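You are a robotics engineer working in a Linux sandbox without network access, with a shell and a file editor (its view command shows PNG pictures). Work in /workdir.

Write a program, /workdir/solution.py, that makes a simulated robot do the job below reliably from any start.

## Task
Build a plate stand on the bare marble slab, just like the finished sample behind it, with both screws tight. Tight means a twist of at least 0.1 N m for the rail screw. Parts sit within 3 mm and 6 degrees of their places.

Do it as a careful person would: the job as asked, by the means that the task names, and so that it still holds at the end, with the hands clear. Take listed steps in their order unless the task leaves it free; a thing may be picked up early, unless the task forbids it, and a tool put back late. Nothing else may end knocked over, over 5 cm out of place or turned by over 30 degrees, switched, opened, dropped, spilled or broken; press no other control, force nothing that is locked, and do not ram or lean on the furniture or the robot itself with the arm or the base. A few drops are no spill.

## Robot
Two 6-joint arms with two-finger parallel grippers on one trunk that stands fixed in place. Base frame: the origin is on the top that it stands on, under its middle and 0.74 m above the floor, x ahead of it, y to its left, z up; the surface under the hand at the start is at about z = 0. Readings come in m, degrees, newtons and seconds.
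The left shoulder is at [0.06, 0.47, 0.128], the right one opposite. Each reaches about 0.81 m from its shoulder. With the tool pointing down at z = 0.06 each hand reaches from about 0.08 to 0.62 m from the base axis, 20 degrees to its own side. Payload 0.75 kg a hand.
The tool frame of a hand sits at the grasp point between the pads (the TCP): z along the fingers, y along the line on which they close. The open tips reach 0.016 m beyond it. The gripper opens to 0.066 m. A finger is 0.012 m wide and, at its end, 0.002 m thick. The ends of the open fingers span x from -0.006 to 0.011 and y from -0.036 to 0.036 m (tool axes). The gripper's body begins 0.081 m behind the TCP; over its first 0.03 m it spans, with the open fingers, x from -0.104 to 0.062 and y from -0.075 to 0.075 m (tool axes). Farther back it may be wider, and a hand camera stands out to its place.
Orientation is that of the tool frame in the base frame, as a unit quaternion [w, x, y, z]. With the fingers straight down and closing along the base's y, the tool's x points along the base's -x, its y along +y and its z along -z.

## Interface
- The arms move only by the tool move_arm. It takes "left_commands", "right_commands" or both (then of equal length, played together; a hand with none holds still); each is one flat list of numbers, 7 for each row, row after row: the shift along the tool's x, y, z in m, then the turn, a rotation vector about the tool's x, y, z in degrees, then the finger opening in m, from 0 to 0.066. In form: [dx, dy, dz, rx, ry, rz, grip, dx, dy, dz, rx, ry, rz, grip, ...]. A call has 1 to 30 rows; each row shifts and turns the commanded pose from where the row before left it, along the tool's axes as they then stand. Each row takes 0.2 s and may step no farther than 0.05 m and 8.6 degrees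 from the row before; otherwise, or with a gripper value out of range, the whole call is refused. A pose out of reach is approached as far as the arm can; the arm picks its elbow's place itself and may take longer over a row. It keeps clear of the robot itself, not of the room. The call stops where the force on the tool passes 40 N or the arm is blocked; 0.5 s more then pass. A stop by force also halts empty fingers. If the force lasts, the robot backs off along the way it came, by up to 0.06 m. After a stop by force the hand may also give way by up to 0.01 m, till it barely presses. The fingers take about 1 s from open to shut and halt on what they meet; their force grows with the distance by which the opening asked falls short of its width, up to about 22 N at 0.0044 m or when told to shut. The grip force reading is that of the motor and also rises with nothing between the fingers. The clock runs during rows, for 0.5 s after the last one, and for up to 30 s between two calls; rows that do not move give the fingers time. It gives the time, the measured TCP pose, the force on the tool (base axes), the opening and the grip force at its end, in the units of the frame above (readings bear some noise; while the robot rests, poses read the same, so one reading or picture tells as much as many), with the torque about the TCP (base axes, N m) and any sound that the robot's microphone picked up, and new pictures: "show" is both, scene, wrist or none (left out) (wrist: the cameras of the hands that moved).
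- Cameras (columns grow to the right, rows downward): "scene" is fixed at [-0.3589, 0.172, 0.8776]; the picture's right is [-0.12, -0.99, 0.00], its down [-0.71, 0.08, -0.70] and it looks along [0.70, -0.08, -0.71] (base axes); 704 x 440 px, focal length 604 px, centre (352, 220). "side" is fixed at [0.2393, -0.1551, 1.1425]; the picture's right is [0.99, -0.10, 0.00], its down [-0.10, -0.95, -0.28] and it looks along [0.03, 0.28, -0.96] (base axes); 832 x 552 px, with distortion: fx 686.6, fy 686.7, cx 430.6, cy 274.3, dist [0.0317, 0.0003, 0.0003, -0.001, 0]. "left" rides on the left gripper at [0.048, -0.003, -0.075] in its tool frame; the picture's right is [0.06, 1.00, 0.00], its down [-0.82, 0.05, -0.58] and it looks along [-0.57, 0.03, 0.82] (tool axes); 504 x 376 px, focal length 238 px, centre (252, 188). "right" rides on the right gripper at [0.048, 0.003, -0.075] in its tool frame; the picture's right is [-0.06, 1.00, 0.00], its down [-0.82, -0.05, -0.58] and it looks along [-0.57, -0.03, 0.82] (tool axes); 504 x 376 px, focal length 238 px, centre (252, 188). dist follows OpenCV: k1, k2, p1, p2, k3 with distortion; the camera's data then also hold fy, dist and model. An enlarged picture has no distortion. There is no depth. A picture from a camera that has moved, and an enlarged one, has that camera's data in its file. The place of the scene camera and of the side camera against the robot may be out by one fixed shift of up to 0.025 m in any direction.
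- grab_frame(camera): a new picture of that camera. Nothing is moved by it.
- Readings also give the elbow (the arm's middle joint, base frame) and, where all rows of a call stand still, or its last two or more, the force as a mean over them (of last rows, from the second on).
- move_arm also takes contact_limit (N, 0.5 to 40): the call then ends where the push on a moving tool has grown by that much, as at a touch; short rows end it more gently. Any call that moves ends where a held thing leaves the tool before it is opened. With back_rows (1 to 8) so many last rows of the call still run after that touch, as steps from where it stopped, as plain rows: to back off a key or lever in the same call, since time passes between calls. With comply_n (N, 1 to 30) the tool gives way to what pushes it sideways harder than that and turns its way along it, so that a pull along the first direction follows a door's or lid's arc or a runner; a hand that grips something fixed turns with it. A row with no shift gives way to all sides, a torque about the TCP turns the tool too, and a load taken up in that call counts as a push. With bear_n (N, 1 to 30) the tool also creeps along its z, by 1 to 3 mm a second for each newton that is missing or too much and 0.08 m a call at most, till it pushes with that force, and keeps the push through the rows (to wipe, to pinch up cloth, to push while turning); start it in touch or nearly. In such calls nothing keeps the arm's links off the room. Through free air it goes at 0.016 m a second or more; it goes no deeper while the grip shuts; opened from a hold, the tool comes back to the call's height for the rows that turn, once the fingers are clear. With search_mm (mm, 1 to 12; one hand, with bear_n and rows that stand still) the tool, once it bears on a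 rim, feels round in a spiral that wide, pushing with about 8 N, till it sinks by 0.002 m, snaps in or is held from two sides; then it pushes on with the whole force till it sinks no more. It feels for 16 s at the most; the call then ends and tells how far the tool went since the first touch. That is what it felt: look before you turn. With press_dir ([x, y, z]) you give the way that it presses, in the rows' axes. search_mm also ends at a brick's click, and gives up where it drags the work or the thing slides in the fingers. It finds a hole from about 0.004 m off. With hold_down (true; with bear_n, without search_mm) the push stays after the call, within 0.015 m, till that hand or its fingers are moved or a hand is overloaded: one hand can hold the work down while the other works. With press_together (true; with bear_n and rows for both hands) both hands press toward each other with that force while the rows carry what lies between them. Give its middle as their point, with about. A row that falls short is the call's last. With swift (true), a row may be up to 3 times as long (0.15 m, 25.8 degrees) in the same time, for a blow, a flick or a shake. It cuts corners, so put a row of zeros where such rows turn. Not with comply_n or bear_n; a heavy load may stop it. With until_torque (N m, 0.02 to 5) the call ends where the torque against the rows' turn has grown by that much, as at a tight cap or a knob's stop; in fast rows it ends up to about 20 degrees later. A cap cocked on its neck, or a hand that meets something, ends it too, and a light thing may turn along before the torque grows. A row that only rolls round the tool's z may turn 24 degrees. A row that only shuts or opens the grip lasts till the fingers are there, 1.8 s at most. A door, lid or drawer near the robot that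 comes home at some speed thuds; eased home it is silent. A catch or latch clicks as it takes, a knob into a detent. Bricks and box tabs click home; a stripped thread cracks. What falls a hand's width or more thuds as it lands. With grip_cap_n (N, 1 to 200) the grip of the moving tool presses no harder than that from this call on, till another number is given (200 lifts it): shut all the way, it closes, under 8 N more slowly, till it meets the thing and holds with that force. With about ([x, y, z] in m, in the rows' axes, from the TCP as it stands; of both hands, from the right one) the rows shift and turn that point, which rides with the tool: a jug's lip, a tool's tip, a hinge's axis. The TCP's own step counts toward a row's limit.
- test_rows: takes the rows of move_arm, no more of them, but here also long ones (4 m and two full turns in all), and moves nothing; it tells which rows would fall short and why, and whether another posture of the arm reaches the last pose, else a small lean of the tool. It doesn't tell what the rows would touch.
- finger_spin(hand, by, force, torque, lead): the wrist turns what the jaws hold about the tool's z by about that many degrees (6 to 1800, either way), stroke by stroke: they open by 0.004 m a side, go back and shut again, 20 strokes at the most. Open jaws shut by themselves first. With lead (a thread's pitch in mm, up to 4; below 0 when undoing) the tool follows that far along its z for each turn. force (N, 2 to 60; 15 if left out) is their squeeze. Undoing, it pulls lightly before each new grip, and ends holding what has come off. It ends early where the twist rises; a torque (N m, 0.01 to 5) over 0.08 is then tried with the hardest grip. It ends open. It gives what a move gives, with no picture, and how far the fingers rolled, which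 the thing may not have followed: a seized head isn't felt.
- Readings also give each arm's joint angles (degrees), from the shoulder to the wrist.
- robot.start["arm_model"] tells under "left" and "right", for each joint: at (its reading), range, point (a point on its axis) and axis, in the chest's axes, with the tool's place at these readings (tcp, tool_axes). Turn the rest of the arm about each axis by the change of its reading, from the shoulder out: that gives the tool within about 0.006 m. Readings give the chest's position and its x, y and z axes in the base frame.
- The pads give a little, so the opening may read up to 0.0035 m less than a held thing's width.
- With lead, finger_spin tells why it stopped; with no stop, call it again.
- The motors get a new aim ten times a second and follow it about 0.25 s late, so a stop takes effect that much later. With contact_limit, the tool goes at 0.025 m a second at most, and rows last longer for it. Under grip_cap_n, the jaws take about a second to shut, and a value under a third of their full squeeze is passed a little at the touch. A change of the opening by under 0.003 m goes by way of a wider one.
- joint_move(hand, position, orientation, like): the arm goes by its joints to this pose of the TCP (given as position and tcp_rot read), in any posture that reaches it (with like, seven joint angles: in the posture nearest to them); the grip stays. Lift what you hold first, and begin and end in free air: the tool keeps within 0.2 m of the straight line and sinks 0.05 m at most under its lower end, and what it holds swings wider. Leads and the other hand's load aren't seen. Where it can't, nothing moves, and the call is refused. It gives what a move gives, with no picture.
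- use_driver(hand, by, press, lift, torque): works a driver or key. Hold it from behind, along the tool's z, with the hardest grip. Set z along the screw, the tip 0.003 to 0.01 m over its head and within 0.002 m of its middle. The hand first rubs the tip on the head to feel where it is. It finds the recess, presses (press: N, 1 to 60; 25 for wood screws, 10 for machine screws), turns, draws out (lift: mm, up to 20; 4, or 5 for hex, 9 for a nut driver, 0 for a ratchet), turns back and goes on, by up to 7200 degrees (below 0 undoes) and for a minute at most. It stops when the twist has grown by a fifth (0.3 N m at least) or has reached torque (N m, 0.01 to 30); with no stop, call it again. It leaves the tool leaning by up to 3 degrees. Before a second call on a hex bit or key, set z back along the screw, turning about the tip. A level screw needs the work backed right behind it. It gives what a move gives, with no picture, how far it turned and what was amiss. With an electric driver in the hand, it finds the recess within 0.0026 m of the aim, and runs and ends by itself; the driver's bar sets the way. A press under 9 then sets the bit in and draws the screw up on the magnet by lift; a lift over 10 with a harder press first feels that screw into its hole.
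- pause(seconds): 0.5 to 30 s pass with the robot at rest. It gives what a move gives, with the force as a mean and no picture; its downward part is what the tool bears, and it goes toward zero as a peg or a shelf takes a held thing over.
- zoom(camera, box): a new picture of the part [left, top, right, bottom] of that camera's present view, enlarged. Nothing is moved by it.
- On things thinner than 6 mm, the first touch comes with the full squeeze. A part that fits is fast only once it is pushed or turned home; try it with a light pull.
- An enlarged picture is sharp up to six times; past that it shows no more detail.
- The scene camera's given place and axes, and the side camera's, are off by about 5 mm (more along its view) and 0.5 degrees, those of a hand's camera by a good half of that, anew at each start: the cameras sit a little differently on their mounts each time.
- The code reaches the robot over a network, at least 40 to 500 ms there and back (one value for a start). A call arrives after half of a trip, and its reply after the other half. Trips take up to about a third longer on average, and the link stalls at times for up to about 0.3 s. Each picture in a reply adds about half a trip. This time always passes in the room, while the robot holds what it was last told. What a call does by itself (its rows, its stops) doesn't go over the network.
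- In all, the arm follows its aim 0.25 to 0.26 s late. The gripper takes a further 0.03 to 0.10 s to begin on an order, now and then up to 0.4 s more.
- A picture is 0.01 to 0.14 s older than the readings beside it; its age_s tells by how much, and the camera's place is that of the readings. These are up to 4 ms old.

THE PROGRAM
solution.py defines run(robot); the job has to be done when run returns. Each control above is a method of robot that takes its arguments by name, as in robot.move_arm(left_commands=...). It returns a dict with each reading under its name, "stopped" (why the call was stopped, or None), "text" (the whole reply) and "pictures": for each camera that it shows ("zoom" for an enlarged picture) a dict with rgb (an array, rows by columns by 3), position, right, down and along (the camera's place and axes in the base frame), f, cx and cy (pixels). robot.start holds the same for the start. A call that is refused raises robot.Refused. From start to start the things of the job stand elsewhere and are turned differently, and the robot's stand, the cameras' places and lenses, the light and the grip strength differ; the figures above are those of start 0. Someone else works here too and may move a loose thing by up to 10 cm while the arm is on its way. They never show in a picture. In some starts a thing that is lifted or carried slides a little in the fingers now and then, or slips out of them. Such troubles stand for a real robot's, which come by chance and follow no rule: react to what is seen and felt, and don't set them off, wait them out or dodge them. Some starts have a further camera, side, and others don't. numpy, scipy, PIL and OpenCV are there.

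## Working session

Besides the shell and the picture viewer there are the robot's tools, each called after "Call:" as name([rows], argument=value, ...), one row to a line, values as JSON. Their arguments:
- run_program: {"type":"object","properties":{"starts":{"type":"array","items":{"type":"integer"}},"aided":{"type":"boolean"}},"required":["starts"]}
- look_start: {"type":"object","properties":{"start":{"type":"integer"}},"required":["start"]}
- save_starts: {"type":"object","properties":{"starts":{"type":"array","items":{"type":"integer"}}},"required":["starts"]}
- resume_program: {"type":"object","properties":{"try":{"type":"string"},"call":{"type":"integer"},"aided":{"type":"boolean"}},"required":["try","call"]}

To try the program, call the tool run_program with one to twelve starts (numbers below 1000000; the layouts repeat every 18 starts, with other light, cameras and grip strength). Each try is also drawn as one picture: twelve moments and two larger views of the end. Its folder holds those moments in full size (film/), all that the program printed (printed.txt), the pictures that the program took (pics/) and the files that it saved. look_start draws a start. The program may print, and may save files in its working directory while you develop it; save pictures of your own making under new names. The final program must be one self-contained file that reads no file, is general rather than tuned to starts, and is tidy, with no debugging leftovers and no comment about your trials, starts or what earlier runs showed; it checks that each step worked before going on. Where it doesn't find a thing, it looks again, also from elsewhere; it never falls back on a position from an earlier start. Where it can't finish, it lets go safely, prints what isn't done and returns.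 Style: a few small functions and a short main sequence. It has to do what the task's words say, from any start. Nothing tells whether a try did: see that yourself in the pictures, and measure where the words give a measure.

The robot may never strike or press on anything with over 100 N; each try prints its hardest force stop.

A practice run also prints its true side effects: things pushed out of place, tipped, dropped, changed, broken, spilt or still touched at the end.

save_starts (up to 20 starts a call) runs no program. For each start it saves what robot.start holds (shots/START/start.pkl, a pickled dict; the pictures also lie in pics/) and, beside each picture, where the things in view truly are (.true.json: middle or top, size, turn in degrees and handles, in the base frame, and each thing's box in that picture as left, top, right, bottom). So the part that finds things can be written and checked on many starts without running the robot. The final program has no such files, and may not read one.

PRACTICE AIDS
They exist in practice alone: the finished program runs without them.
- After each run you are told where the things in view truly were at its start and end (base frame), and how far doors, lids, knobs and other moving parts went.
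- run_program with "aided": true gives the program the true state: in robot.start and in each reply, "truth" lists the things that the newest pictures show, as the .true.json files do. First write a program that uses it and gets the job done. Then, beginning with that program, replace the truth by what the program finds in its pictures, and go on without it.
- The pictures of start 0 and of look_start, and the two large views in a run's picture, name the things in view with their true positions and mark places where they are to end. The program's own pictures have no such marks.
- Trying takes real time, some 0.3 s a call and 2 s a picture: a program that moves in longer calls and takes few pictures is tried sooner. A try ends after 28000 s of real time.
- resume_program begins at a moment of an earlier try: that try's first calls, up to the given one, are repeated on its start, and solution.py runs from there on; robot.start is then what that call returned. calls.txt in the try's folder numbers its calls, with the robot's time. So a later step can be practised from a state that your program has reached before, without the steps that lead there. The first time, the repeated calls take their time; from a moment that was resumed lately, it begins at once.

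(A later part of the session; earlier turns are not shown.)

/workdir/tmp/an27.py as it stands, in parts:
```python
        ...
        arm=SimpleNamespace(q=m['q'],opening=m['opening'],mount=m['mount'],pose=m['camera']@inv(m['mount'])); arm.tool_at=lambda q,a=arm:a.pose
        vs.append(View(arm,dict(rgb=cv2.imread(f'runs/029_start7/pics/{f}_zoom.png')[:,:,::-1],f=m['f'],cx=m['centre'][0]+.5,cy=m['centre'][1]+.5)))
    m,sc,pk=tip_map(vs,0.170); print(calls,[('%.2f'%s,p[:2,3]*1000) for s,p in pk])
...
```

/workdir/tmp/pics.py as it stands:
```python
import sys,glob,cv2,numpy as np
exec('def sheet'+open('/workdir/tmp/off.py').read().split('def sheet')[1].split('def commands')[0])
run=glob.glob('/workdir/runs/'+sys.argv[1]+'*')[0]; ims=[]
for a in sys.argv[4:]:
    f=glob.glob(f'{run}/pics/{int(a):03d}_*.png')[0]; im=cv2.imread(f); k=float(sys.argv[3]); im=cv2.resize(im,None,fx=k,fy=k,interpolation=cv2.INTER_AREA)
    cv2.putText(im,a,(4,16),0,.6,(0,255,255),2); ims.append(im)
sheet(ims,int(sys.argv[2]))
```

View /workdir/tmp/a.png

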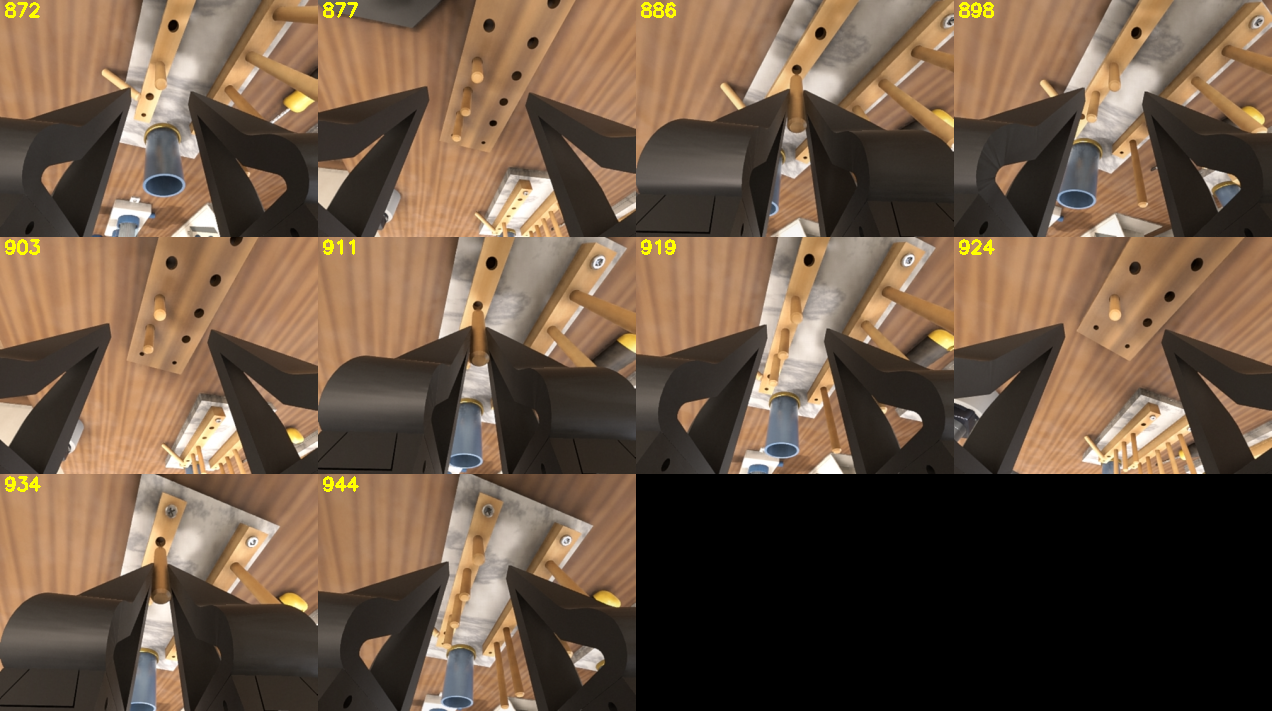

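```bash
cd /workdir; ls runs/060_start209/pics | grep png | sort -n | tail -34 | head -12 | tr '\n' ' '; python3 tmp/pics.py 060_start209 4 0.63 699 707 710 719 731 783 792 807 813 823 829 835 850 856 864 872
```

```text
616_left.png 620_left.png 629_left.png 641_left.png 660_left.png 664_left.png 673_left.png 686_left.png 690_left.png 699_left.png 707_left.png 710_left.png 
```

View /workdir/tmp/a.png

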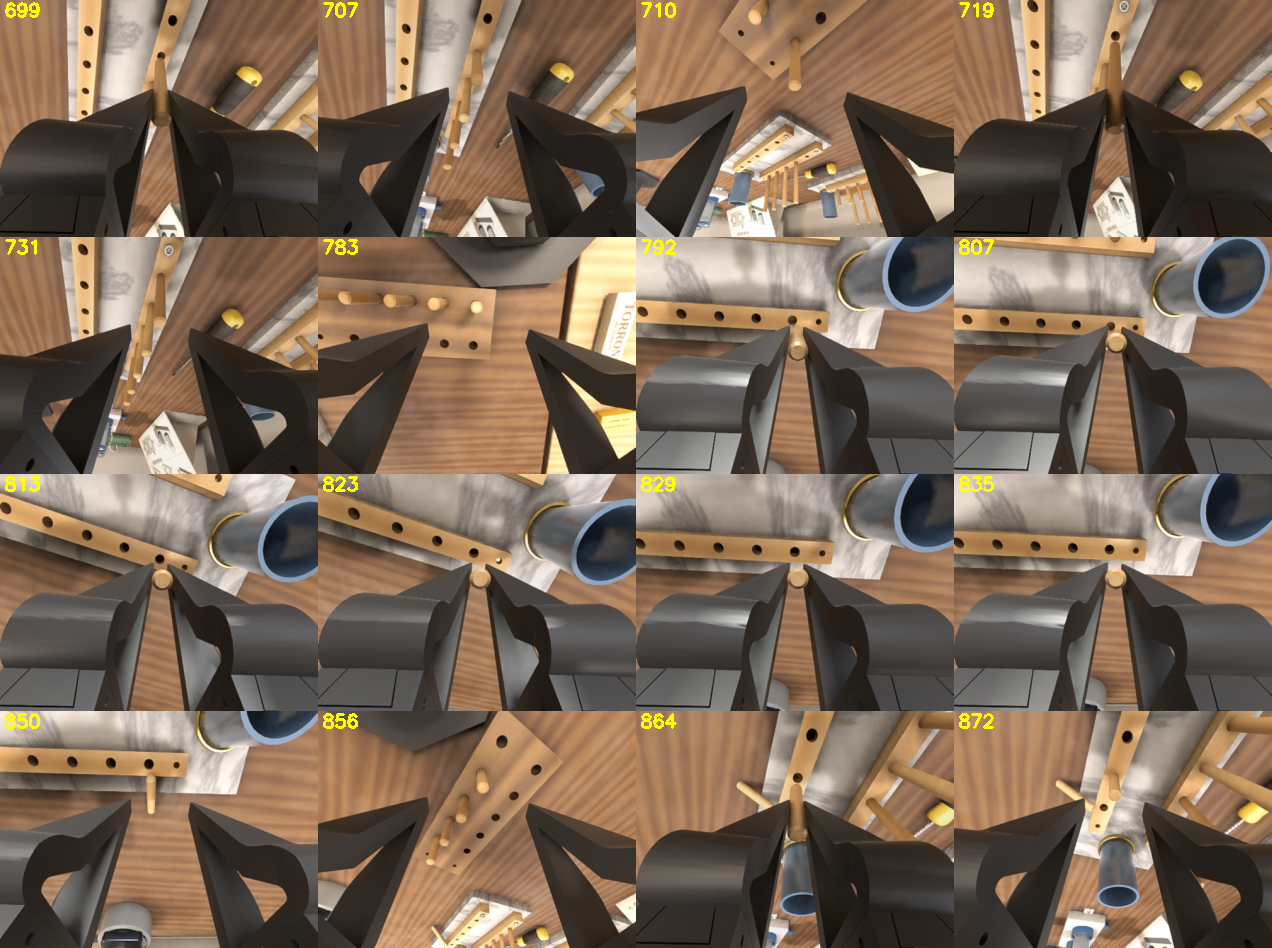

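```bash
cd /workdir; python3 - <<'E'
import glob,re,collections,numpy as np
S=collections.defaultdict(list); Lay=collections.defaultdict(set)
for f in sorted(glob.glob('runs/05[3678]*/trace.txt')):
    cur=None; L=int(f.split('start')[1].split('/')[0])%18
    for l in open(f):
        m=re.search(r'=== mount (\w+) (\d+)',l)
        if m: cur=(m[1],int(m[2])); g=None; n=0
        elif '===' in l and 'pull_block' not in l: cur=None
        elif 'pull_block' in l: Lay['pull'].add(L)
        if not cur or cur[0]!='peg': continue
        m=re.search(r'grip \[(\d)\]',l)
        if m: g=(int(m[1]),'long' if cur[1]<10 else 'short'); Lay[g].add((L,cur[1]) if g[0] in (2,4) else L)
        m=re.search(r'in hand (\w+) #\d+ (\d+) (\S+)',l)
        if m: S[g,'hand'].append((int(m[2]),float(m[3])))
        m=re.search(r'sight peg (\d+) (\S+)',l)
        if m: S[g,'sight'].append((int(m[1]),float(m[2])))
for k in sorted(S,key=str): a=np.array(S[k]); print(k,len(a),'count',np.percentile(a[:,0],[0,5,50]),'share',np.percentile(a[:,1],[0,1,5,50]).round(2))
for k in Lay:
    if k=='pull' or k[0] in(2,4): print(k,sorted(Lay[k]))
E
ls runs/060_start210/pics | grep "png" | sort -n | sed -n '75,130p' | sed 's/_left.png//;s/_zoom.png/z/' | tr '\n' ' '
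```

```text
((0, 'long'), 'hand') 92 count [34.   41.55 52.5 ] share [0.57 0.65 0.69 0.83]
((0, 'long'), 'sight') 82 count [35.   39.25 57.  ] share [0.51 0.53 0.57 0.83]
((1, 'long'), 'hand') 244 count [29. 37. 46.] share [0.49 0.59 0.63 0.79]
((1, 'long'), 'sight') 292 count [25.   39.55 53.  ] share [0.36 0.5  0.58 0.78]
((1, 'short'), 'hand') 81 count [15. 23. 28.] share [0.45 0.6  0.7  0.83]
((1, 'short'), 'sight') 81 count [25. 28. 33.] share [0.6  0.62 0.65 0.79]
((2, 'long'), 'hand') 40 count [30.  32.9 38. ] share [0.58 0.61 0.66 0.76]
((2, 'long'), 'sight') 66 count [33.   38.25 53.  ] share [0.48 0.52 0.56 0.77]
((2, 'short'), 'hand') 269 count [ 9. 13. 18.] share [0.38 0.44 0.52 0.76]
((2, 'short'), 'sight') 348 count [16.   21.35 32.  ] share [0.37 0.42 0.5  0.74]
((4, 'short'), 'hand') 4 count [6.  6.  6.5] share [0.46 0.46 0.46 0.48]
((4, 'short'), 'sight') 6 count [28.  28.  39.5] share [0.62 0.62 0.62 0.84]
(2, 'long') [(0, 8), (1, 8), (2, 8), (3, 8), (4, 8), (5, 8), (6, 8), (7, 8), (8, 8), (10, 8), (11, 8), (12, 8), (14, 8), (15, 8), (16, 8), (17, 8)]
(2, 'short') [(0, 11), (0, 12), (0, 13), (0, 14), (1, 11), (1, 12), (1, 13), (1, 14), (2, 11), (2, 12), (2, 13), (2, 14), (3, 11), (3, 12), (3, 13), (3, 14), (4, 11), (4, 12), (4, 13), (4, 14), (5, 11), (5, 12), (5, 13), (5, 14), (6, 11), (6, 12), (6, 13), (6, 14), (7, 11), (7, 12), (7, 13), (7, 14), (8, 11), (8, 12), (8, 13), (8, 14), (9, 10), (9, 11), (9, 12), (9, 13), (9, 14), (10, 11), (10, 12), (10, 13), (10, 14), (11, 11), (11, 12), (11, 13), (11, 14), (12, 11), (12, 12), (12, 13), (12, 14), (13, 12), (13, 13), (13, 14), (14, 11), (14, 12), (14, 13), (14, 14), (15, 11), (15, 12), (15, 13), (15, 14), (16, 11), (16, 12), (16, 13), (16, 14), (17, 11), (17, 12), (17, 13), (17, 14)]
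(4, 'short') [(5, 10), (11, 10)]
pull [9]
461 462z 466 468z 472 537 538z 542 543z 547 557 558z 562 563z 567 632 633z 637 638z 641 650 651z 655 656z 661 723 724z 728 729z 733 743 744z 748 749z 753 819 820z 825 826z 830 839 840z 844 845z 849 918 919z 923 924z 928 936 937z 941 942z 946 1014 
```

```bash
cd /workdir && wc -l src/*.py && cat src/a_base.py src/c_things.py
```

```text
  293 src/a_base.py
  242 src/b_vision.py
  214 src/c_things.py
  108 src/d_motion.py
  124 src/e_survey.py
  200 src/f_parts.py
  239 src/g_driver.py
   78 src/h_job.py
 1498 total
"""Builds the plate stand with the left arm, guided by that hand's camera."""
from contextlib import suppress
from copy import copy
from itertools import product
from types import SimpleNamespace

import cv2
import numpy as np
from numpy.linalg import inv, norm
from scipy.ndimage import map_coordinates
from scipy.optimize import least_squares
from scipy.spatial import cKDTree
from scipy.spatial.transform import Rotation

# Sizes in m. Poses are 4 x 4 matrices; the frame of a part lies in the middle of its underside.
OPEN, PAD, TIP = 0.066, 0.004, 0.016
SLAB = np.array([0.15, 0.31, 0.018])
RAIL = np.array([0.022, 0.23, 0.02])
RAIL_X, RAIL_Y, RAIL_END = (-0.042, 0.042), 0.03, 0.104
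PEG_HOLES = np.arange(-2, 3) * 0.038
RING_Y = -0.1213


class Trouble(Exception):
    """A step did not work."""


# ---------------------------------------------------------------- geometry

def pose(position=(0, 0, 0), rotation=np.eye(3)):
    matrix = np.eye(4)
    matrix[:3, :3], matrix[:3, 3] = rotation, position
    return matrix


def shift(x=0.0, y=0.0, z=0.0):
    return pose((x, y, z))


def turn(axis, angle):
    """A rotation by an angle in radians about axis 0, 1 or 2."""
    i, j = (axis + 1) % 3, (axis + 2) % 3
    matrix = np.eye(4)
    matrix[i, i] = matrix[j, j] = np.cos(angle)
    matrix[j, i], matrix[i, j] = np.sin(angle), -np.sin(angle)
    return matrix


def from_vector(vector):
    return pose(vector[:3], Rotation.from_rotvec(vector[3:]).as_matrix())


def to_vector(matrix):
    return np.r_[matrix[:3, 3], Rotation.from_matrix(matrix[:3, :3]).as_rotvec()]


def apply(matrix, points):
    return np.asarray(points) @ matrix[:3, :3].T + matrix[:3, 3]


def heading(matrix):
    return np.arctan2(matrix[1, 0], matrix[0, 0])


def on_table(x, y, yaw):
    return shift(x, y) @ turn(2, yaw)


def tool_pose(position, yaw, pitch=0.0, roll=0.0):
    """Fingers down, facing yaw, their tips swung that way by pitch (degrees)."""
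    yaw, pitch, roll = np.radians([yaw, pitch, roll])
    return pose(position) @ turn(2, yaw) @ turn(1, -pitch) @ turn(0, roll) @ turn(1, np.pi)


# ---------------------------------------------------------------- arm

SHOULDER = np.array([0.06, 0.47, 0.1279])
UPPER_ARM, FOREARM, HAND = np.array([0.05955, 0, 0.3]), 0.3, 0.1998
JOINT_LOW = np.radians([-170, -98, 22, -170, 12, -168])
JOINT_HIGH = np.radians([170, 66, 172, 170, 121, 168])


def link_frames(q):
    base = pose(SHOULDER) @ turn(2, -q[0])
    upper = base @ turn(1, q[1])
    elbow = upper @ pose(UPPER_ARM) @ turn(1, q[2] - np.pi / 2)
    forearm = elbow @ shift(FOREARM) @ turn(0, -q[3])
    wrist = forearm @ turn(1, q[4])
    tool = wrist @ turn(0, -q[5]) @ shift(HAND) @ turn(1, np.pi / 2)
    return base, upper, elbow, forearm, wrist, tool


def forward(q):
    return link_frames(q)[-1]


def joint_axes(q):
    frames = link_frames(q)
    axes = [sign * f[:3, k] for f, k, sign in zip(frames, (2, 1, 1, 0, 1, 2), (-1, 1, 1, -1, 1, -1))]
    return np.array(axes), np.array([f[:3, 3] for f in frames])


def inverse(tool):
    """The joint angles for a tool pose, or None where it is out of reach."""
    x, y, z = tool[:3, 3] - HAND * tool[:3, 2] - SHOULDER
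    span, upper = norm([x, y, z]), norm(UPPER_ARM)
    if not 0.05 < span < upper + FOREARM:
        return None
    crank = np.arctan2(UPPER_ARM[0], UPPER_ARM[2])
    q0 = -np.arctan2(y, x)
    q1 = np.arctan2(np.hypot(x, y), z) - np.arccos((upper**2 + span**2 - FOREARM**2) / (2 * upper * span)) - crank
    q2 = crank + np.pi - np.arccos((upper**2 + FOREARM**2 - span**2) / (2 * upper * FOREARM))
    w = turn(1, np.pi / 2 - q1 - q2) @ turn(2, q0) @ tool @ turn(1, -np.pi / 2)
    q = np.array([q0, q1, q2, -np.arctan2(w[1, 0], -w[2, 0]), np.arccos(w[0, 0]), -np.arctan2(w[0, 1], w[0, 2])])
    return q if np.all((JOINT_LOW < q) & (q < JOINT_HIGH)) else None


def joint_lag(q, push=0.0):
    """How far each joint hangs behind its aim under gravity and a downward push, and how far more friction holds it."""
    axes, points = joint_axes(q)
    loads = ((7.84, (points[1] + points[2]) / 2, 1), (7.84, (points[2] + points[3]) / 2, 2),
             (8.82, 0.55 * points[3] + 0.45 * points[5], 5), (-push, points[5], 5))
    torque = sum((np.cross(at - points, [0, 0, -weight]) * axes).sum(1) * (np.arange(6) <= last)
                 for weight, at, last in loads)
    sag = -np.radians([0, 0.145, 0.14, 0.5, 0.5, 0]) * torque
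    return sag, np.radians([0.2, 0.17 + 0.085 * abs(torque[1]), 0.5, 0.2, 0.3, 0.18])


def read_tool(reply, hand="left"):
    w, x, y, z = reply[hand + "_tcp_rot"]
    return pose(reply[hand + "_position"], Rotation.from_quat([x, y, z, w]).as_matrix())


def read_joints(reply):
    """The joint angles, sharpened by the finer reading of the tool's pose."""
    q = np.radians(np.delete(reply["left_joint angles"], 2))
    axes, points = joint_axes(q)
    read, reckoned = read_tool(reply), forward(q)
    slopes = np.vstack([np.cross(axes, points[5] - points).T, axes.T, np.eye(6)])
    error = np.r_[read[:3, 3] - reckoned[:3, 3], to_vector(read @ inv(reckoned))[3:], np.zeros(6)]
    weight = 1 / np.repeat([1e-4, 7e-4, 5e-4, 5e-4], 3)
    return q + np.linalg.lstsq(slopes * weight[:, None], error * weight, rcond=None)[0]


def row(start, end, grip):
    step = to_vector(inv(start) @ end)
    return [*map(float, step[:3]), *map(float, np.degrees(step[3:])), float(grip)]


class Arm:
    """The left arm. Its poses are true ones: the readings, corrected by the calibrated joint offsets."""

    def __init__(self, robot):
        self.robot, self.stand, self.offsets, self.grip = robot, np.eye(4), np.zeros(6), OPEN
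        self.trim = np.zeros((2, 6))
        self.take(robot.start)
        picture = robot.start["pictures"]["left"]
        axes = Rotation.from_matrix(np.array([picture[k] for k in ("right", "down", "along")]).T)
        self.mount = inv(forward(self.q)) @ pose(picture["position"], axes.as_matrix())
        self.anchor()

    def take(self, reply):
        self.reply, self.q, self.opening = reply, read_joints(reply), reply["left_opening"]

    def tool_at(self, q):
        return self.stand @ forward(q + self.offsets)

    @property
    def pose(self):
        return self.tool_at(self.q)

    @property
    def roll(self):
        return np.degrees(self.q[5])

    def joints(self, tool):
        q = inverse(inv(self.stand) @ tool)
        if q is None:
            raise Trouble("a pose is out of reach")
        return q - self.offsets

    def rows(self, aims):
        chain = [forward(q) for q in [self.aim, *aims]]
        return [value for a, b in zip(chain, chain[1:]) for value in row(a, b, self.grip)]

    def play(self, aims, **options):
        """Sends the motors through a list of joint aims."""
        for batch in (aims[first:first + 30] for first in range(0, len(aims), 30)):
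            self.take(self.robot.move_arm(left_commands=self.rows(batch), **options))
            self.aim = batch[-1]
            if self.reply["stopped"] or "out of reach" in self.reply["text"]:
                self.aim, self.anchored = self.q + joint_lag(self.q)[0], False
                raise Trouble(self.reply["stopped"] or "a pose is out of reach")

    def anchor(self):
        """Tells the motors an absolute aim, here in free air, so that later rows start from a known pose."""
        self.aim, self.anchored = self.q + joint_lag(self.q)[0], True
        tool = forward(self.aim)
        x, y, z, w = map(float, Rotation.from_matrix(tool[:3, :3]).as_quat())
        self.take(self.robot.joint_move(hand="left", position=tool[:3, 3].tolist(), orientation=[w, x, y, z],
                                        like=self.reply["left_joint angles"]))

    def follow(self, tools, pace=1.0, free=True, push=0.0, **options):
        """Moves through tool poses, making up for sag and friction; what is left over in free air is learned."""
        aims, before, way = [self.aim], self.q, 0
        for q in map(self.joints, tools):
            sag, friction = joint_lag(q, push)
            way = np.clip(way + (q - before) / np.radians(0.1), -1, 1)
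            blend = np.array([1 - way, 1 + way]) / 2
            aims.append(q + sag + friction * way + (blend * self.trim).sum(0))
            before = q
        self.play(timed(aims, pace), **options)
        if free and self.anchored:
            self.trim += 0.25 * blend * np.clip(q - self.q, -0.01, 0.01)

    def move(self, tool, pace=1.0, free=True, push=0.0):
        self.follow(straight(self.pose, tool), pace, free, push)

    def sweep(self, start, end):
        """Poses on the way from one to another, with the joints turning evenly."""
        start, end = self.joints(start), self.joints(end)
        return [self.tool_at(q) for q in np.linspace(start, end, int(np.degrees(abs(end - start).max()) / 3) + 3)]

    def can_reach(self, tools):
        """Whether the robot's own body lets the hand go to the first pose and on through the others."""
        with suppress(Trouble):
            way = self.sweep(self.pose, tools[0])
            aims = [self.joints(tool) for tool in way[1::len(way) // 12 + 1] + list(tools)]
            return "every row is in reach" in self.robot.test_rows(left_commands=self.rows(aims))["text"]
        return False

    def miss(self, tool, point):
        return apply(self.pose, point) - apply(tool, point)

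    def hover(self, tool, point):
        """Comes down to a pose, and does so again till a point in the hand is well in line."""
        for count in range(6):
            if count:
                self.move(shift(z=0.008) @ tool, 0.5)
            self.move(tool, 0.3)
            if norm(self.miss(tool, point)[:2]) < 0.0007 + 0.0001 * count:
                return

    def fingers(self, grip):
        self.grip = grip
        self.play([self.aim] * 2)

    def look(self):
        self.play([self.aim], show="wrist")
        return View(self, self.reply["pictures"]["left"])

    def zoom(self, view, point):
        """A close-up of the part of a view round a point."""
        half = np.array([100, 75])
        middle = np.clip(view.pixels(apply(inv(view.camera), point)), half, view.bright.shape[::-1] - half)
        box = [int(side) for side in np.r_[middle - half, middle + half]]
        return View(self, self.robot.zoom(camera="left", box=box)["pictures"]["zoom"])


def straight(start, end):
    """Poses along the straight line from one pose to another."""
    step = to_vector(inv(start) @ end)
    count = int(max(norm(step[:3]) / 0.02, norm(step[3:]) / 0.1)) + 1
    return [start @ from_vector(step * k / count) for k in range(1, count + 1)]


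def timed(aims, pace):
    """Resamples a joint path into rows that start and end gently."""
    tools = [forward(q) for q in aims]
    steps = np.array([to_vector(inv(a) @ b) for a, b in zip(tools, tools[1:])])
    cost = np.maximum(norm(steps[:, :3], axis=1) / 0.042, norm(steps[:, 3:], axis=1) / np.radians(7.2)) / pace
    along = np.r_[0, np.cumsum(cost + 1e-6)]
    count = int(along[-1]) + 3
    speed = np.minimum(np.minimum(np.arange(1, count + 1), np.arange(count, 0, -1)), 3)
    while along[-1] * speed.max() > speed.sum():
        speed = np.insert(speed, len(speed) // 2, 3)
    marks = np.cumsum(speed) / speed.sum() * along[-1]
    return list(np.array([np.interp(marks, along, joint) for joint in np.array(aims).T]).T)


def park_right_arm(robot):
    """Takes the right hand clear, to its own side. An arm that is overstretched and won't fold is raised there."""
    reply, tool = robot.start, read_tool(robot.start, "right")
    if tool[2, 3] < 0.18:
        reply = robot.move_arm(right_commands=row(tool, shift(z=0.012) @ tool, OPEN) * 8)
    for position, orientation, like in (([0.33, -0.45, 0.26], [0, 0, 1, 0], [0, 0, 0, 90, 0, 90, 0]),
                                        ([0.434, -0.47, 0.545], [0.3827, 0, 0.9239, 0], [0, 15, 0, 4, 0, 116, 0])):
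        if reply["right_position"][1] > -0.35:
            reply = robot.joint_move(hand="right", position=position, orientation=orientation, like=like)
    if reply["right_position"][1] > -0.35:
        raise Trouble("the right hand is in the way")


# ---------------------------------------------------------------- things

TABLE = SimpleNamespace(pose=np.eye(4), top=0.0)
ALL_ROUND = np.radians(np.arange(-180, 180, 15))


def cloud(low, high, step=0.005):
    """Points on the faces of a box."""
    sides = [np.linspace(a, b, int((b - a) / step) + 2) for a, b in zip(low, high)]
    points = np.stack(np.meshgrid(*sides), -1).reshape(-1, 3)
    return points[((points == low) | (points == high)).any(1)]


def solid(size, step=0.005):
    return cloud(np.multiply(size, (-0.5, -0.5, 0)), np.multiply(size, (0.5, 0.5, 1)), step)


def post(radius, height):
    rim = circle((0, 0, 0), radius, OTHER, int(radius / 0.001) + 3)[:, :3]
    return np.vstack([rim + (0, 0, z) for z in np.linspace(0, height, int(height / 0.005) + 2)])


def grip_at(point, pitch, depth=0.0):
    """A pose of the tool in a part's frame, facing its -y, that has the point between the pads."""
    return tool_pose(point, -90, pitch) @ shift(-PAD, 0, -depth)


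class Thing:
    """Something to be seen and kept clear of. Its seat is its pose on its base: a thing, the arm or the table."""
    base = seat = None
    sure, shifts = 0.45, []

    @property
    def pose(self):
        return self.base.pose @ self.seat

    @property
    def root(self):
        return self.base.root if isinstance(self.base, Thing) else self

    def settle(self, base, place):
        self.base, self.seat = base, inv(base.pose) @ place

    def lose(self):
        self.base = None


class Slab(Thing):
    name, top, points, lost = "slab", SLAB[2], solid(SLAB, 0.01), False

    def lose(self):
        """It keeps its last place till it is found again, so that the hand still steers round it."""
        self.lost = True

    def edges(self, eye):
        ring = [facing(circle((0, RING_Y, z), radius, (LIGHT / 2 + COLD) * way, 32), eye, way * side)
                for radius, way in ((0.029, 1), (0.026, -1)) for z, side in ((self.top, 1), (0.025, -1))]
        inserts = [circle((x, RAIL_Y + RAIL_END, self.top), 0.0052, LIGHT + COLD / 2) for x in RAIL_X]
        return np.vstack([rectangle(SLAB, self.top, DARK), *ring, *inserts])


class Block(Thing):
    """The block that the pegs and screws stand in at first."""
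    name, top, points = "block", 0.0215, cloud((-0.042, -0.13, 0), (0.042, 0.095, 0.022))
    yaws, shifts, pulled = np.radians(np.arange(0, 360, 2)), [shift(-0.005), shift(0.005)], False

    def __init__(self):
        self.slots = []

    def stock(self, part, x, y):
        part.base, part.seat = self, shift(x, y, 0.006)
        self.slots.append((part, part.seat))
        return part

    @property
    def marks(self):
        return [(*slot[:2, 3], part.length + slot[2, 3] - 0.001, part.radius, part.surround) if part.base is self
                else (*slot[:2, 3], self.top, part.shank, LIGHT) for part, slot in self.slots]

    def edges(self, eye):
        return np.vstack([moved(above(part.edges, slot, self.top), slot)(eye) if part.base is self
                          else circle((*slot[:2, 3], self.top), part.shank + 0.0007, LIGHT)
                          for part, slot in self.slots])


class Part(Thing):
    """A part of the stand. Its foot meets the rim of its place at the height entry over its home on its support."""
    spins, turns, askew, depth, slides = ALL_ROUND, ALL_ROUND, 0, 0.0, []
    foot, swings, slender, vantage, placed = (0, 0, 0), False, False, None, False
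    play = np.array([0.003, 0.0003, 0.003, 0.005, 0.05, 0.005])

    def __init__(self, support, home):
        self.support, self.home = support, home

    @property
    def height(self):
        return apply(inv(self.support.pose @ self.home) @ self.pose, self.foot)[2]

    def likely_swings(self, view):
        """The angles by which it may have swung between the pads."""
        return 0, 0.07, -0.07, 0.15, -0.15


class Beaker(Part):
    name, width, gap, entry, sure = "beaker", 0.0487, OPEN, 0.008, 0.2
    points, yaws, slides = post(0.025, 0.085), [0], [shift(z=z) for z in (-0.01, -0.005, 0.005)]
    grips = [grip_at((0, 0, z), pitch) for z, pitch in ((0.05, 32), (0.05, 42), (0.06, 20))]
    marks = [(0, 0, z, 0.025, VIVID) for z in (0.085, 0.04, 0.001)]

    def edges(self, eye):
        wall = cylinder(eye, 0.0245, 0, 0.085, LIGHT / 2 + WARM, 0.0015)
        return np.vstack([wall[wall[:, 2] < 0.083], facing(circle((0, 0, 0.085), 0.025, DARK, 40), eye),
                          facing(circle((0, 0, 0.085), 0.025, OTHER, 40), eye, -1),
                          circle((0, 0, 0.085), 0.0218, LIGHT, 40)])


class Rail(Part):
    name, width, gap, entry, top = "rail", 0.0216, 0.033, 0.014, RAIL[2]
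    points, foot, swings, vantage = solid(RAIL), (0, -RAIL_END, 0), True, tool_pose((0, 0.085, 0.125), -90, 5)
    spins, turns, yaws = (0, np.pi), (0,), np.radians(np.arange(0, 180, 2))
    shifts = slides = [shift(y=y) for y in (-0.038, -0.006, 0.006, 0.038)]
    grips = [grip_at((0, y, 0.021 + abs(pitch) / 15000), pitch)
             for y in (0, 0.02, -0.02, 0.04, -0.04) for pitch in (12, 0, 25, -12, 40)]
    holes = [(y, 0.00515) for y in PEG_HOLES] + [(y, 0.0033) for y in (-RAIL_END, RAIL_END)]
    marks = [(0, y, RAIL[2], radius, LIGHT) for y, radius in holes]

    def edges(self, eye):
        return np.vstack([rectangle(RAIL, self.top, COLD + DARK / 2),
                          *(circle((0, y, self.top), radius, LIGHT) for y, radius in self.holes)])


class Screw(Part):
    name, width, gap, entry, depth = "screw", 0.0098, 0.022, 0.022, 0.012
    length, radius, shank, surround, travel, tight = 0.032, 0.0055, 0.003, VIVID, 0.006, False
    points, turns, vantage = post(0.0055, 0.032), (0,), tool_pose((0, 0, 0.062), -90)
    slender, play = True, np.array([0.0007, 0.0004, 0.0007, 0.03, 0.05, 0.005])
    grips = [grip_at((0, 0, 0.03), pitch, 0.012) for pitch in (0, 15, -15, 30)]

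    def edges(self, eye):
        shank = cylinder(eye, 0.0031, 0, 0.028, VIVID + WARM, 0.0008, 0.001)
        shank = shank[shank[:, 2] < 0.028 - self.radius * (eye[2] - 0.028) / norm(eye[:2])]
        head = cylinder(eye, self.radius, 0.028, self.length, VIVID, 0.0008, 0.001)
        return shank if isinstance(self.base, Arm) else np.vstack([shank, head])

    def likely_swings(self, view):
        """Its shank shows as a grey bar in front of the rail; where that bar ends tells the angle."""
        (x, y, z), cell = self.seat[:3, 3], 0.00025
        strip = (0.001, y - 0.0015, 0.021, y + 0.0015)
        warm, vivid = (plan(view, layer, z, strip, cell, view.arm.pose)[0].mean(0) for layer in (view.warm, view.vivid))
        end = strip[0] + cell * np.argmax(vivid > (vivid[0] + vivid[np.argmax(warm)]) / 2)
        return [(end - 0.9 * self.shank - x) / (z - self.depth)]


class Peg(Part):
    name, width, gap, entry = "peg", 0.0086, 0.024, 0.015
    radius, shank, surround = 0.005, 0.005, DARK
    slender, play = True, np.array([0.0007, 0.0003, 0.0007, 0.005, 0.05, 0.005])

    def __init__(self, support, home, length):
        super().__init__(support, home)
        self.length, self.points = length, post(self.radius, length)
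        self.grips = [grip_at((0, 0, length - 0.015), pitch) for pitch in (25, 12, 0, 35, -15)]

    def edges(self, eye):
        return cylinder(eye, self.radius, 0, self.length, OTHER, 0.002)


class Driver(Part):
    """The screwdriver. Its frame lies on the table under the place where it is gripped; axis is that of its tip."""
    name, width, gap, sure, hold, depth = "screwdriver", 0.0325, 0.055, 0.4, 0.16, 0.007
    profile = np.array([(0, 1), (4, 2.5), (99, 2.5), (99.6, 7.1), (101.6, 9.9), (106.6, 13.1), (112.6, 13.5),
                        (123, 12.2), (135, 14.1), (150, 16.2), (195.7, 16.4), (200.7, 14.6), (204, 9.8),
                        (205.5, 0)]).T / 1000
    axis = shift(0, -hold, 0.005) @ turn(0, 0.061 - np.pi / 2)
    centre = shift(y=-0.05)
    points = apply(axis, np.vstack([post(0.003, 0.1), post(0.0155, 0.105) + (0, 0, 0.1)]))
    spins, askew, yaws = np.radians(np.arange(-30, 31, 5)), 1000, np.radians(np.arange(0, 360, 4))
    grips = [grip_at((0, 0, 0.015), pitch, 0.007) for pitch in (44, 35)]
    marks = [(0, 0.031, 0.017, 0.016, DARK - VIVID / 2), (0, -0.051, 0.015, 0.013, DARK - VIVID / 2),
             (0, -0.016, 0.017, 0.016, LIGHT + VIVID)]

    @property
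    def tip(self):
        return apply(self.seat, self.axis[:3, 3])

    @property
    def middle(self):
        return apply(self.seat @ self.axis, (0, 0, self.hold))

    @property
    def slid(self):
        """How far it has slid out of the fingers."""
        return norm(self.tip - (0, 0, self.depth)) - self.hold

    def point_at(self, tip):
        """Notes that it has turned in the fingers, so that its tip is here."""
        old, new = (way / norm(way) for way in (self.tip - self.middle, tip - self.middle))
        turned = from_vector([*tip, *np.cross(old, new) / np.sinc(np.arccos(min(old @ new, 1)) / np.pi)])
        self.seat = turned @ pose(-self.tip) @ self.seat

    def outline(self, eye):
        yellow = DARK + COLD
        bands = [lathed(eye, self.profile, *band) for band in (
            (0, 0.013, LIGHT, 0.001), (0.016, 0.098, VIVID), (0.1, 0.127, yellow, 0.001), (0.13, 0.187, VIVID),
            (0.19, 0.2055, yellow, 0.001))]
        for z, way, outside in ((0.0145, -1, DARK), (0.128, 1, yellow), (0.1887, -1, yellow)):
            ring = facing(circle((0, 0, z), np.interp(z, *self.profile), outside, 32), eye)
            bands.append(edge(ring[:, :3], ring[:, 3:6], (0, 0, way), outside))
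        return unhidden(np.vstack(bands), eye, self.profile)

    def edges(self, eye):
        return moved(self.outline, self.axis)(eye)
```

```bash
cd /workdir && cat src/f_parts.py
```

```text
# ---------------------------------------------------------------- taking a part

IN_HOLE = np.array([0.0008, 0.0008, 0.002, 0.04, 0.04, 0.02])


def sight(part, view, spread=IN_HOLE):
    """Corrects a part's seat on its base from a view."""
    fit = Fit(view, above(part.edges, part.seat, part.base.top), part.pose, spread, (8, 6, 4, 2, 2))
    if fit.share < 0.35:
        raise Trouble(f"the {part.name} is not seen on the {part.base.name}")
    part.settle(part.base, fit.pose)


def locate(bench, part):
    """Corrects the place of a part that is to be taken from a new picture."""
    view = refit(bench, part.root, FLAT, part.root.shifts)
    if part.root is not part and part.name != "screw":
        sight(part, view)


def approach(tool):
    """The poses of the hand that go with a grip: before it, at it and after the lift."""
    return [tool @ shift(z=-NEAR_BY), tool @ shift(z=-NEAR_BY / 2), tool, shift(z=0.03) @ tool]


def placing(bench, part, grip, room):
    """The least awkward way to hold a part at its home with a grip: (strain, turn about its axis)."""
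    body, options = hand_points(part.gap), []
    for angle in part.turns:
        tool = part.support.pose @ part.home @ turn(2, angle) @ grip
        others = [tool @ shift(z=-NEAR_BY), shift(z=part.entry + 0.03) @ tool]
        options.append((strain(room, body, tool, others), angle))
    return min(options)


def choose_grip(bench, part):
    """The turn about its axis and the grip that make both taking and placing a part least awkward."""
    room, body, options = bench.room(without=part), hand_points(part.gap), []
    for rank, grip in enumerate(part.grips):
        later = (placing(bench, part, grip, room)[0] if part.support else 0) + 0.15 * rank
        for spin in part.spins if later < np.inf else ():
            tool = part.pose @ turn(2, spin) @ grip
            options.append((later + part.askew * spin**2 + strain(room, body, tool, approach(tool)), spin, grip))
    for cost, spin, grip in sorted(options, key=lambda option: option[0]):
        if cost < np.inf and bench.arm.can_reach(approach(part.pose @ turn(2, spin) @ grip)):
            return spin, grip
    if part.base is bench.block and not bench.block.pulled:
        pull_block(bench)
        return choose_grip(bench, part)
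    raise Trouble("the hand can't get at the " + part.name)


def grasp(bench, part):
    """Closes the fingers on a part, after looking at it from afar and from near by; gives its turn in the grip."""
    arm = bench.arm
    if not part.root.base:
        survey(bench, [part.root])
    spin, grip = choose_grip(bench, part)

    def tool():
        return part.pose @ turn(2, spin) @ grip

    arm.grip = OPEN
    bench.travel(within_reach(backed_off(tool(), HIGH)), HIGH - 0.02)
    locate(bench, part)
    if norm(arm.pose[:3, 3] - tool()[:3, 3]) > NEAR_BY + 0.025:
        arm.grip = min(OPEN, part.gap + 0.015)
        arm.move(tool() @ shift(z=-NEAR_BY))
        locate(bench, part)
    arm.fingers(part.gap)
    arm.move(tool() @ shift(z=-0.02), 0.6)
    arm.move(tool(), 0.3)
    if norm(arm.miss(tool(), (0, 0, 0))) > 0.0045:
        raise Trouble("the fingers met something beside the " + part.name)
    arm.fingers(0)
    if abs(arm.opening - part.width) > 0.002 + 0.03 * part.width:
        raise Trouble("the fingers missed the " + part.name)
    if part.home is None:
        part.home = levelled(part.pose)
    part.origin, part.grip, part.taken_at = (part.base, part.seat), grip, arm.pose
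    part.base, part.seat = arm, pose((inv(arm.pose) @ tool())[:3, 3] * (1, 0, 1)) @ inv(grip)
    return spin


def fetch(bench, part):
    """Takes up a part; gives its turn in the grip. A loose thing that can't be grasped has to be sought anew."""
    arm = bench.arm
    try:
        spin = grasp(bench, part)
    except Trouble:
        if part.root is not bench.slab:
            part.root.base = None
        raise
    arm.move(shift(z=0.025) @ arm.pose, 0.25, free=False)
    if arm.opening < part.width / 2:
        raise Trouble(f"the {part.name} slipped out")
    return spin


def let_go(arm, part):
    arm.fingers(part.gap)
    arm.move(arm.pose @ shift(z=-0.02), 0.4, free=False)
    arm.grip = min(OPEN, part.gap + 0.015)
    arm.move(arm.pose @ shift(z=0.02 - NEAR_BY))


def pull_block(bench):
    """Makes room for the hand: draws the block, by its last peg, a little away from the shoulder."""
    arm, block, peg = bench.arm, bench.block, bench.pegs[-1]
    block.pulled = True
    grasp(bench, peg)
    way = (block.pose[:3, 3] - SHOULDER) * (1, 1, 0)
    arm.move(pose(0.038 * way / norm(way)) @ arm.pose, 0.2, free=False)
    block.base, (peg.base, peg.seat) = None, peg.origin
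    let_go(arm, peg)
    survey(bench, [block])


# ---------------------------------------------------------------- putting it in its place

def inspect(part, view):
    """Finds how a part sits in the fingers, in which it may have swung or slid; tells whether it was seen."""
    pivot = shift(PAD, 0, part.depth)
    seats = [pivot @ turn(1, angle) @ inv(pivot) @ part.seat @ slide
             for slide in [np.eye(4), *part.slides] for angle in part.likely_swings(view)]
    model = above(part.edges, inv(part.support.pose) @ part.pose, part.support.top)
    fits = [Fit(view, moved(model, seat), view.arm.pose, part.play) for seat in seats]
    best = best_of(fits)
    if fits[best].share > 0.28:
        part.settle(view.arm, fits[best].pose @ seats[best])
    return fits[best].share > 0.28


def lower(arm, part, target):
    """Lowers a part step by step till it is home or meets something; tells whether it has gone in."""
    arm.hover(target(part.entry + 0.005), apply(part.seat, part.foot))
    for step, height in enumerate(np.linspace(part.entry - 0.005, -0.001, int(part.entry / 0.006) + 1)):
        arm.move(target(height), 0.2, free=False)
        if part.swings and step == 0:
            inspect(part, arm.look())
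        if part.height > height + (0.005 if step else 0.0028):
            break
    return part.height < part.entry / 2


def spiral(count, step):
    """The count-th of some sideways shifts that lie ever farther round the middle."""
    return turn(2, 2.4 * count) @ shift(step * np.sqrt(max(count - 1, 0))) @ turn(2, -2.4 * count)


def view_home(bench, part):
    """Looks at the home of a part, from its vantage if it has one, and corrects the place of its support."""
    if part.vantage is not None:
        bench.travel(within_reach(part.support.pose @ part.home @ part.vantage), LOW if bench.held else 0.0)
    return refit(bench, part.support)


def insert(bench, part):
    """Brings the held part into its place, trying a little farther round each time that it lands on the rim."""
    arm, nudge = bench.arm, np.eye(4)
    angle = placing(bench, part, inv(part.seat), bench.room())[1]

    def target(height):
        return part.support.pose @ part.home @ shift(z=height) @ nudge @ turn(2, angle) @ inv(part.seat)

    if part.swings:
        view_home(bench, part)
    bench.travel(target(part.entry + 0.027), LOW)
    for count in range(16):
        view, nudge = refit(bench, part.support), spiral(count, 0.0004)
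        if not inspect(part, arm.zoom(view, part.pose[:3, 3]) if part.name == "screw" else view):
            raise Trouble(f"the {part.name} is not seen in the fingers")
        if lower(arm, part, target):
            return
        if part.slender and abs(part.height - part.entry) > 0.002:
            part.seat = part.seat @ shift(z=part.entry - part.height)
        arm.move(shift(z=0.027) @ arm.pose, 0.4)
    raise Trouble(f"the {part.name} does not go into its place")


def check(bench, part):
    """Looks whether a part is home."""
    if part.vantage is not None:
        bench.arm.grip = OPEN
    sight(part, view_home(bench, part), np.maximum(IN_HOLE, 0.002))
    if norm((part.seat - part.home)[:3, 3]) > 0.003:
        raise Trouble(f"the {part.name} is not home")


def mount(bench, part):
    """Takes a part to its place."""
    if part is not bench.held:
        fetch(bench, part)
    insert(bench, part)
    part.base, part.seat = part.support, part.home
    let_go(bench.arm, part)
    check(bench, part)
    part.placed = True
```

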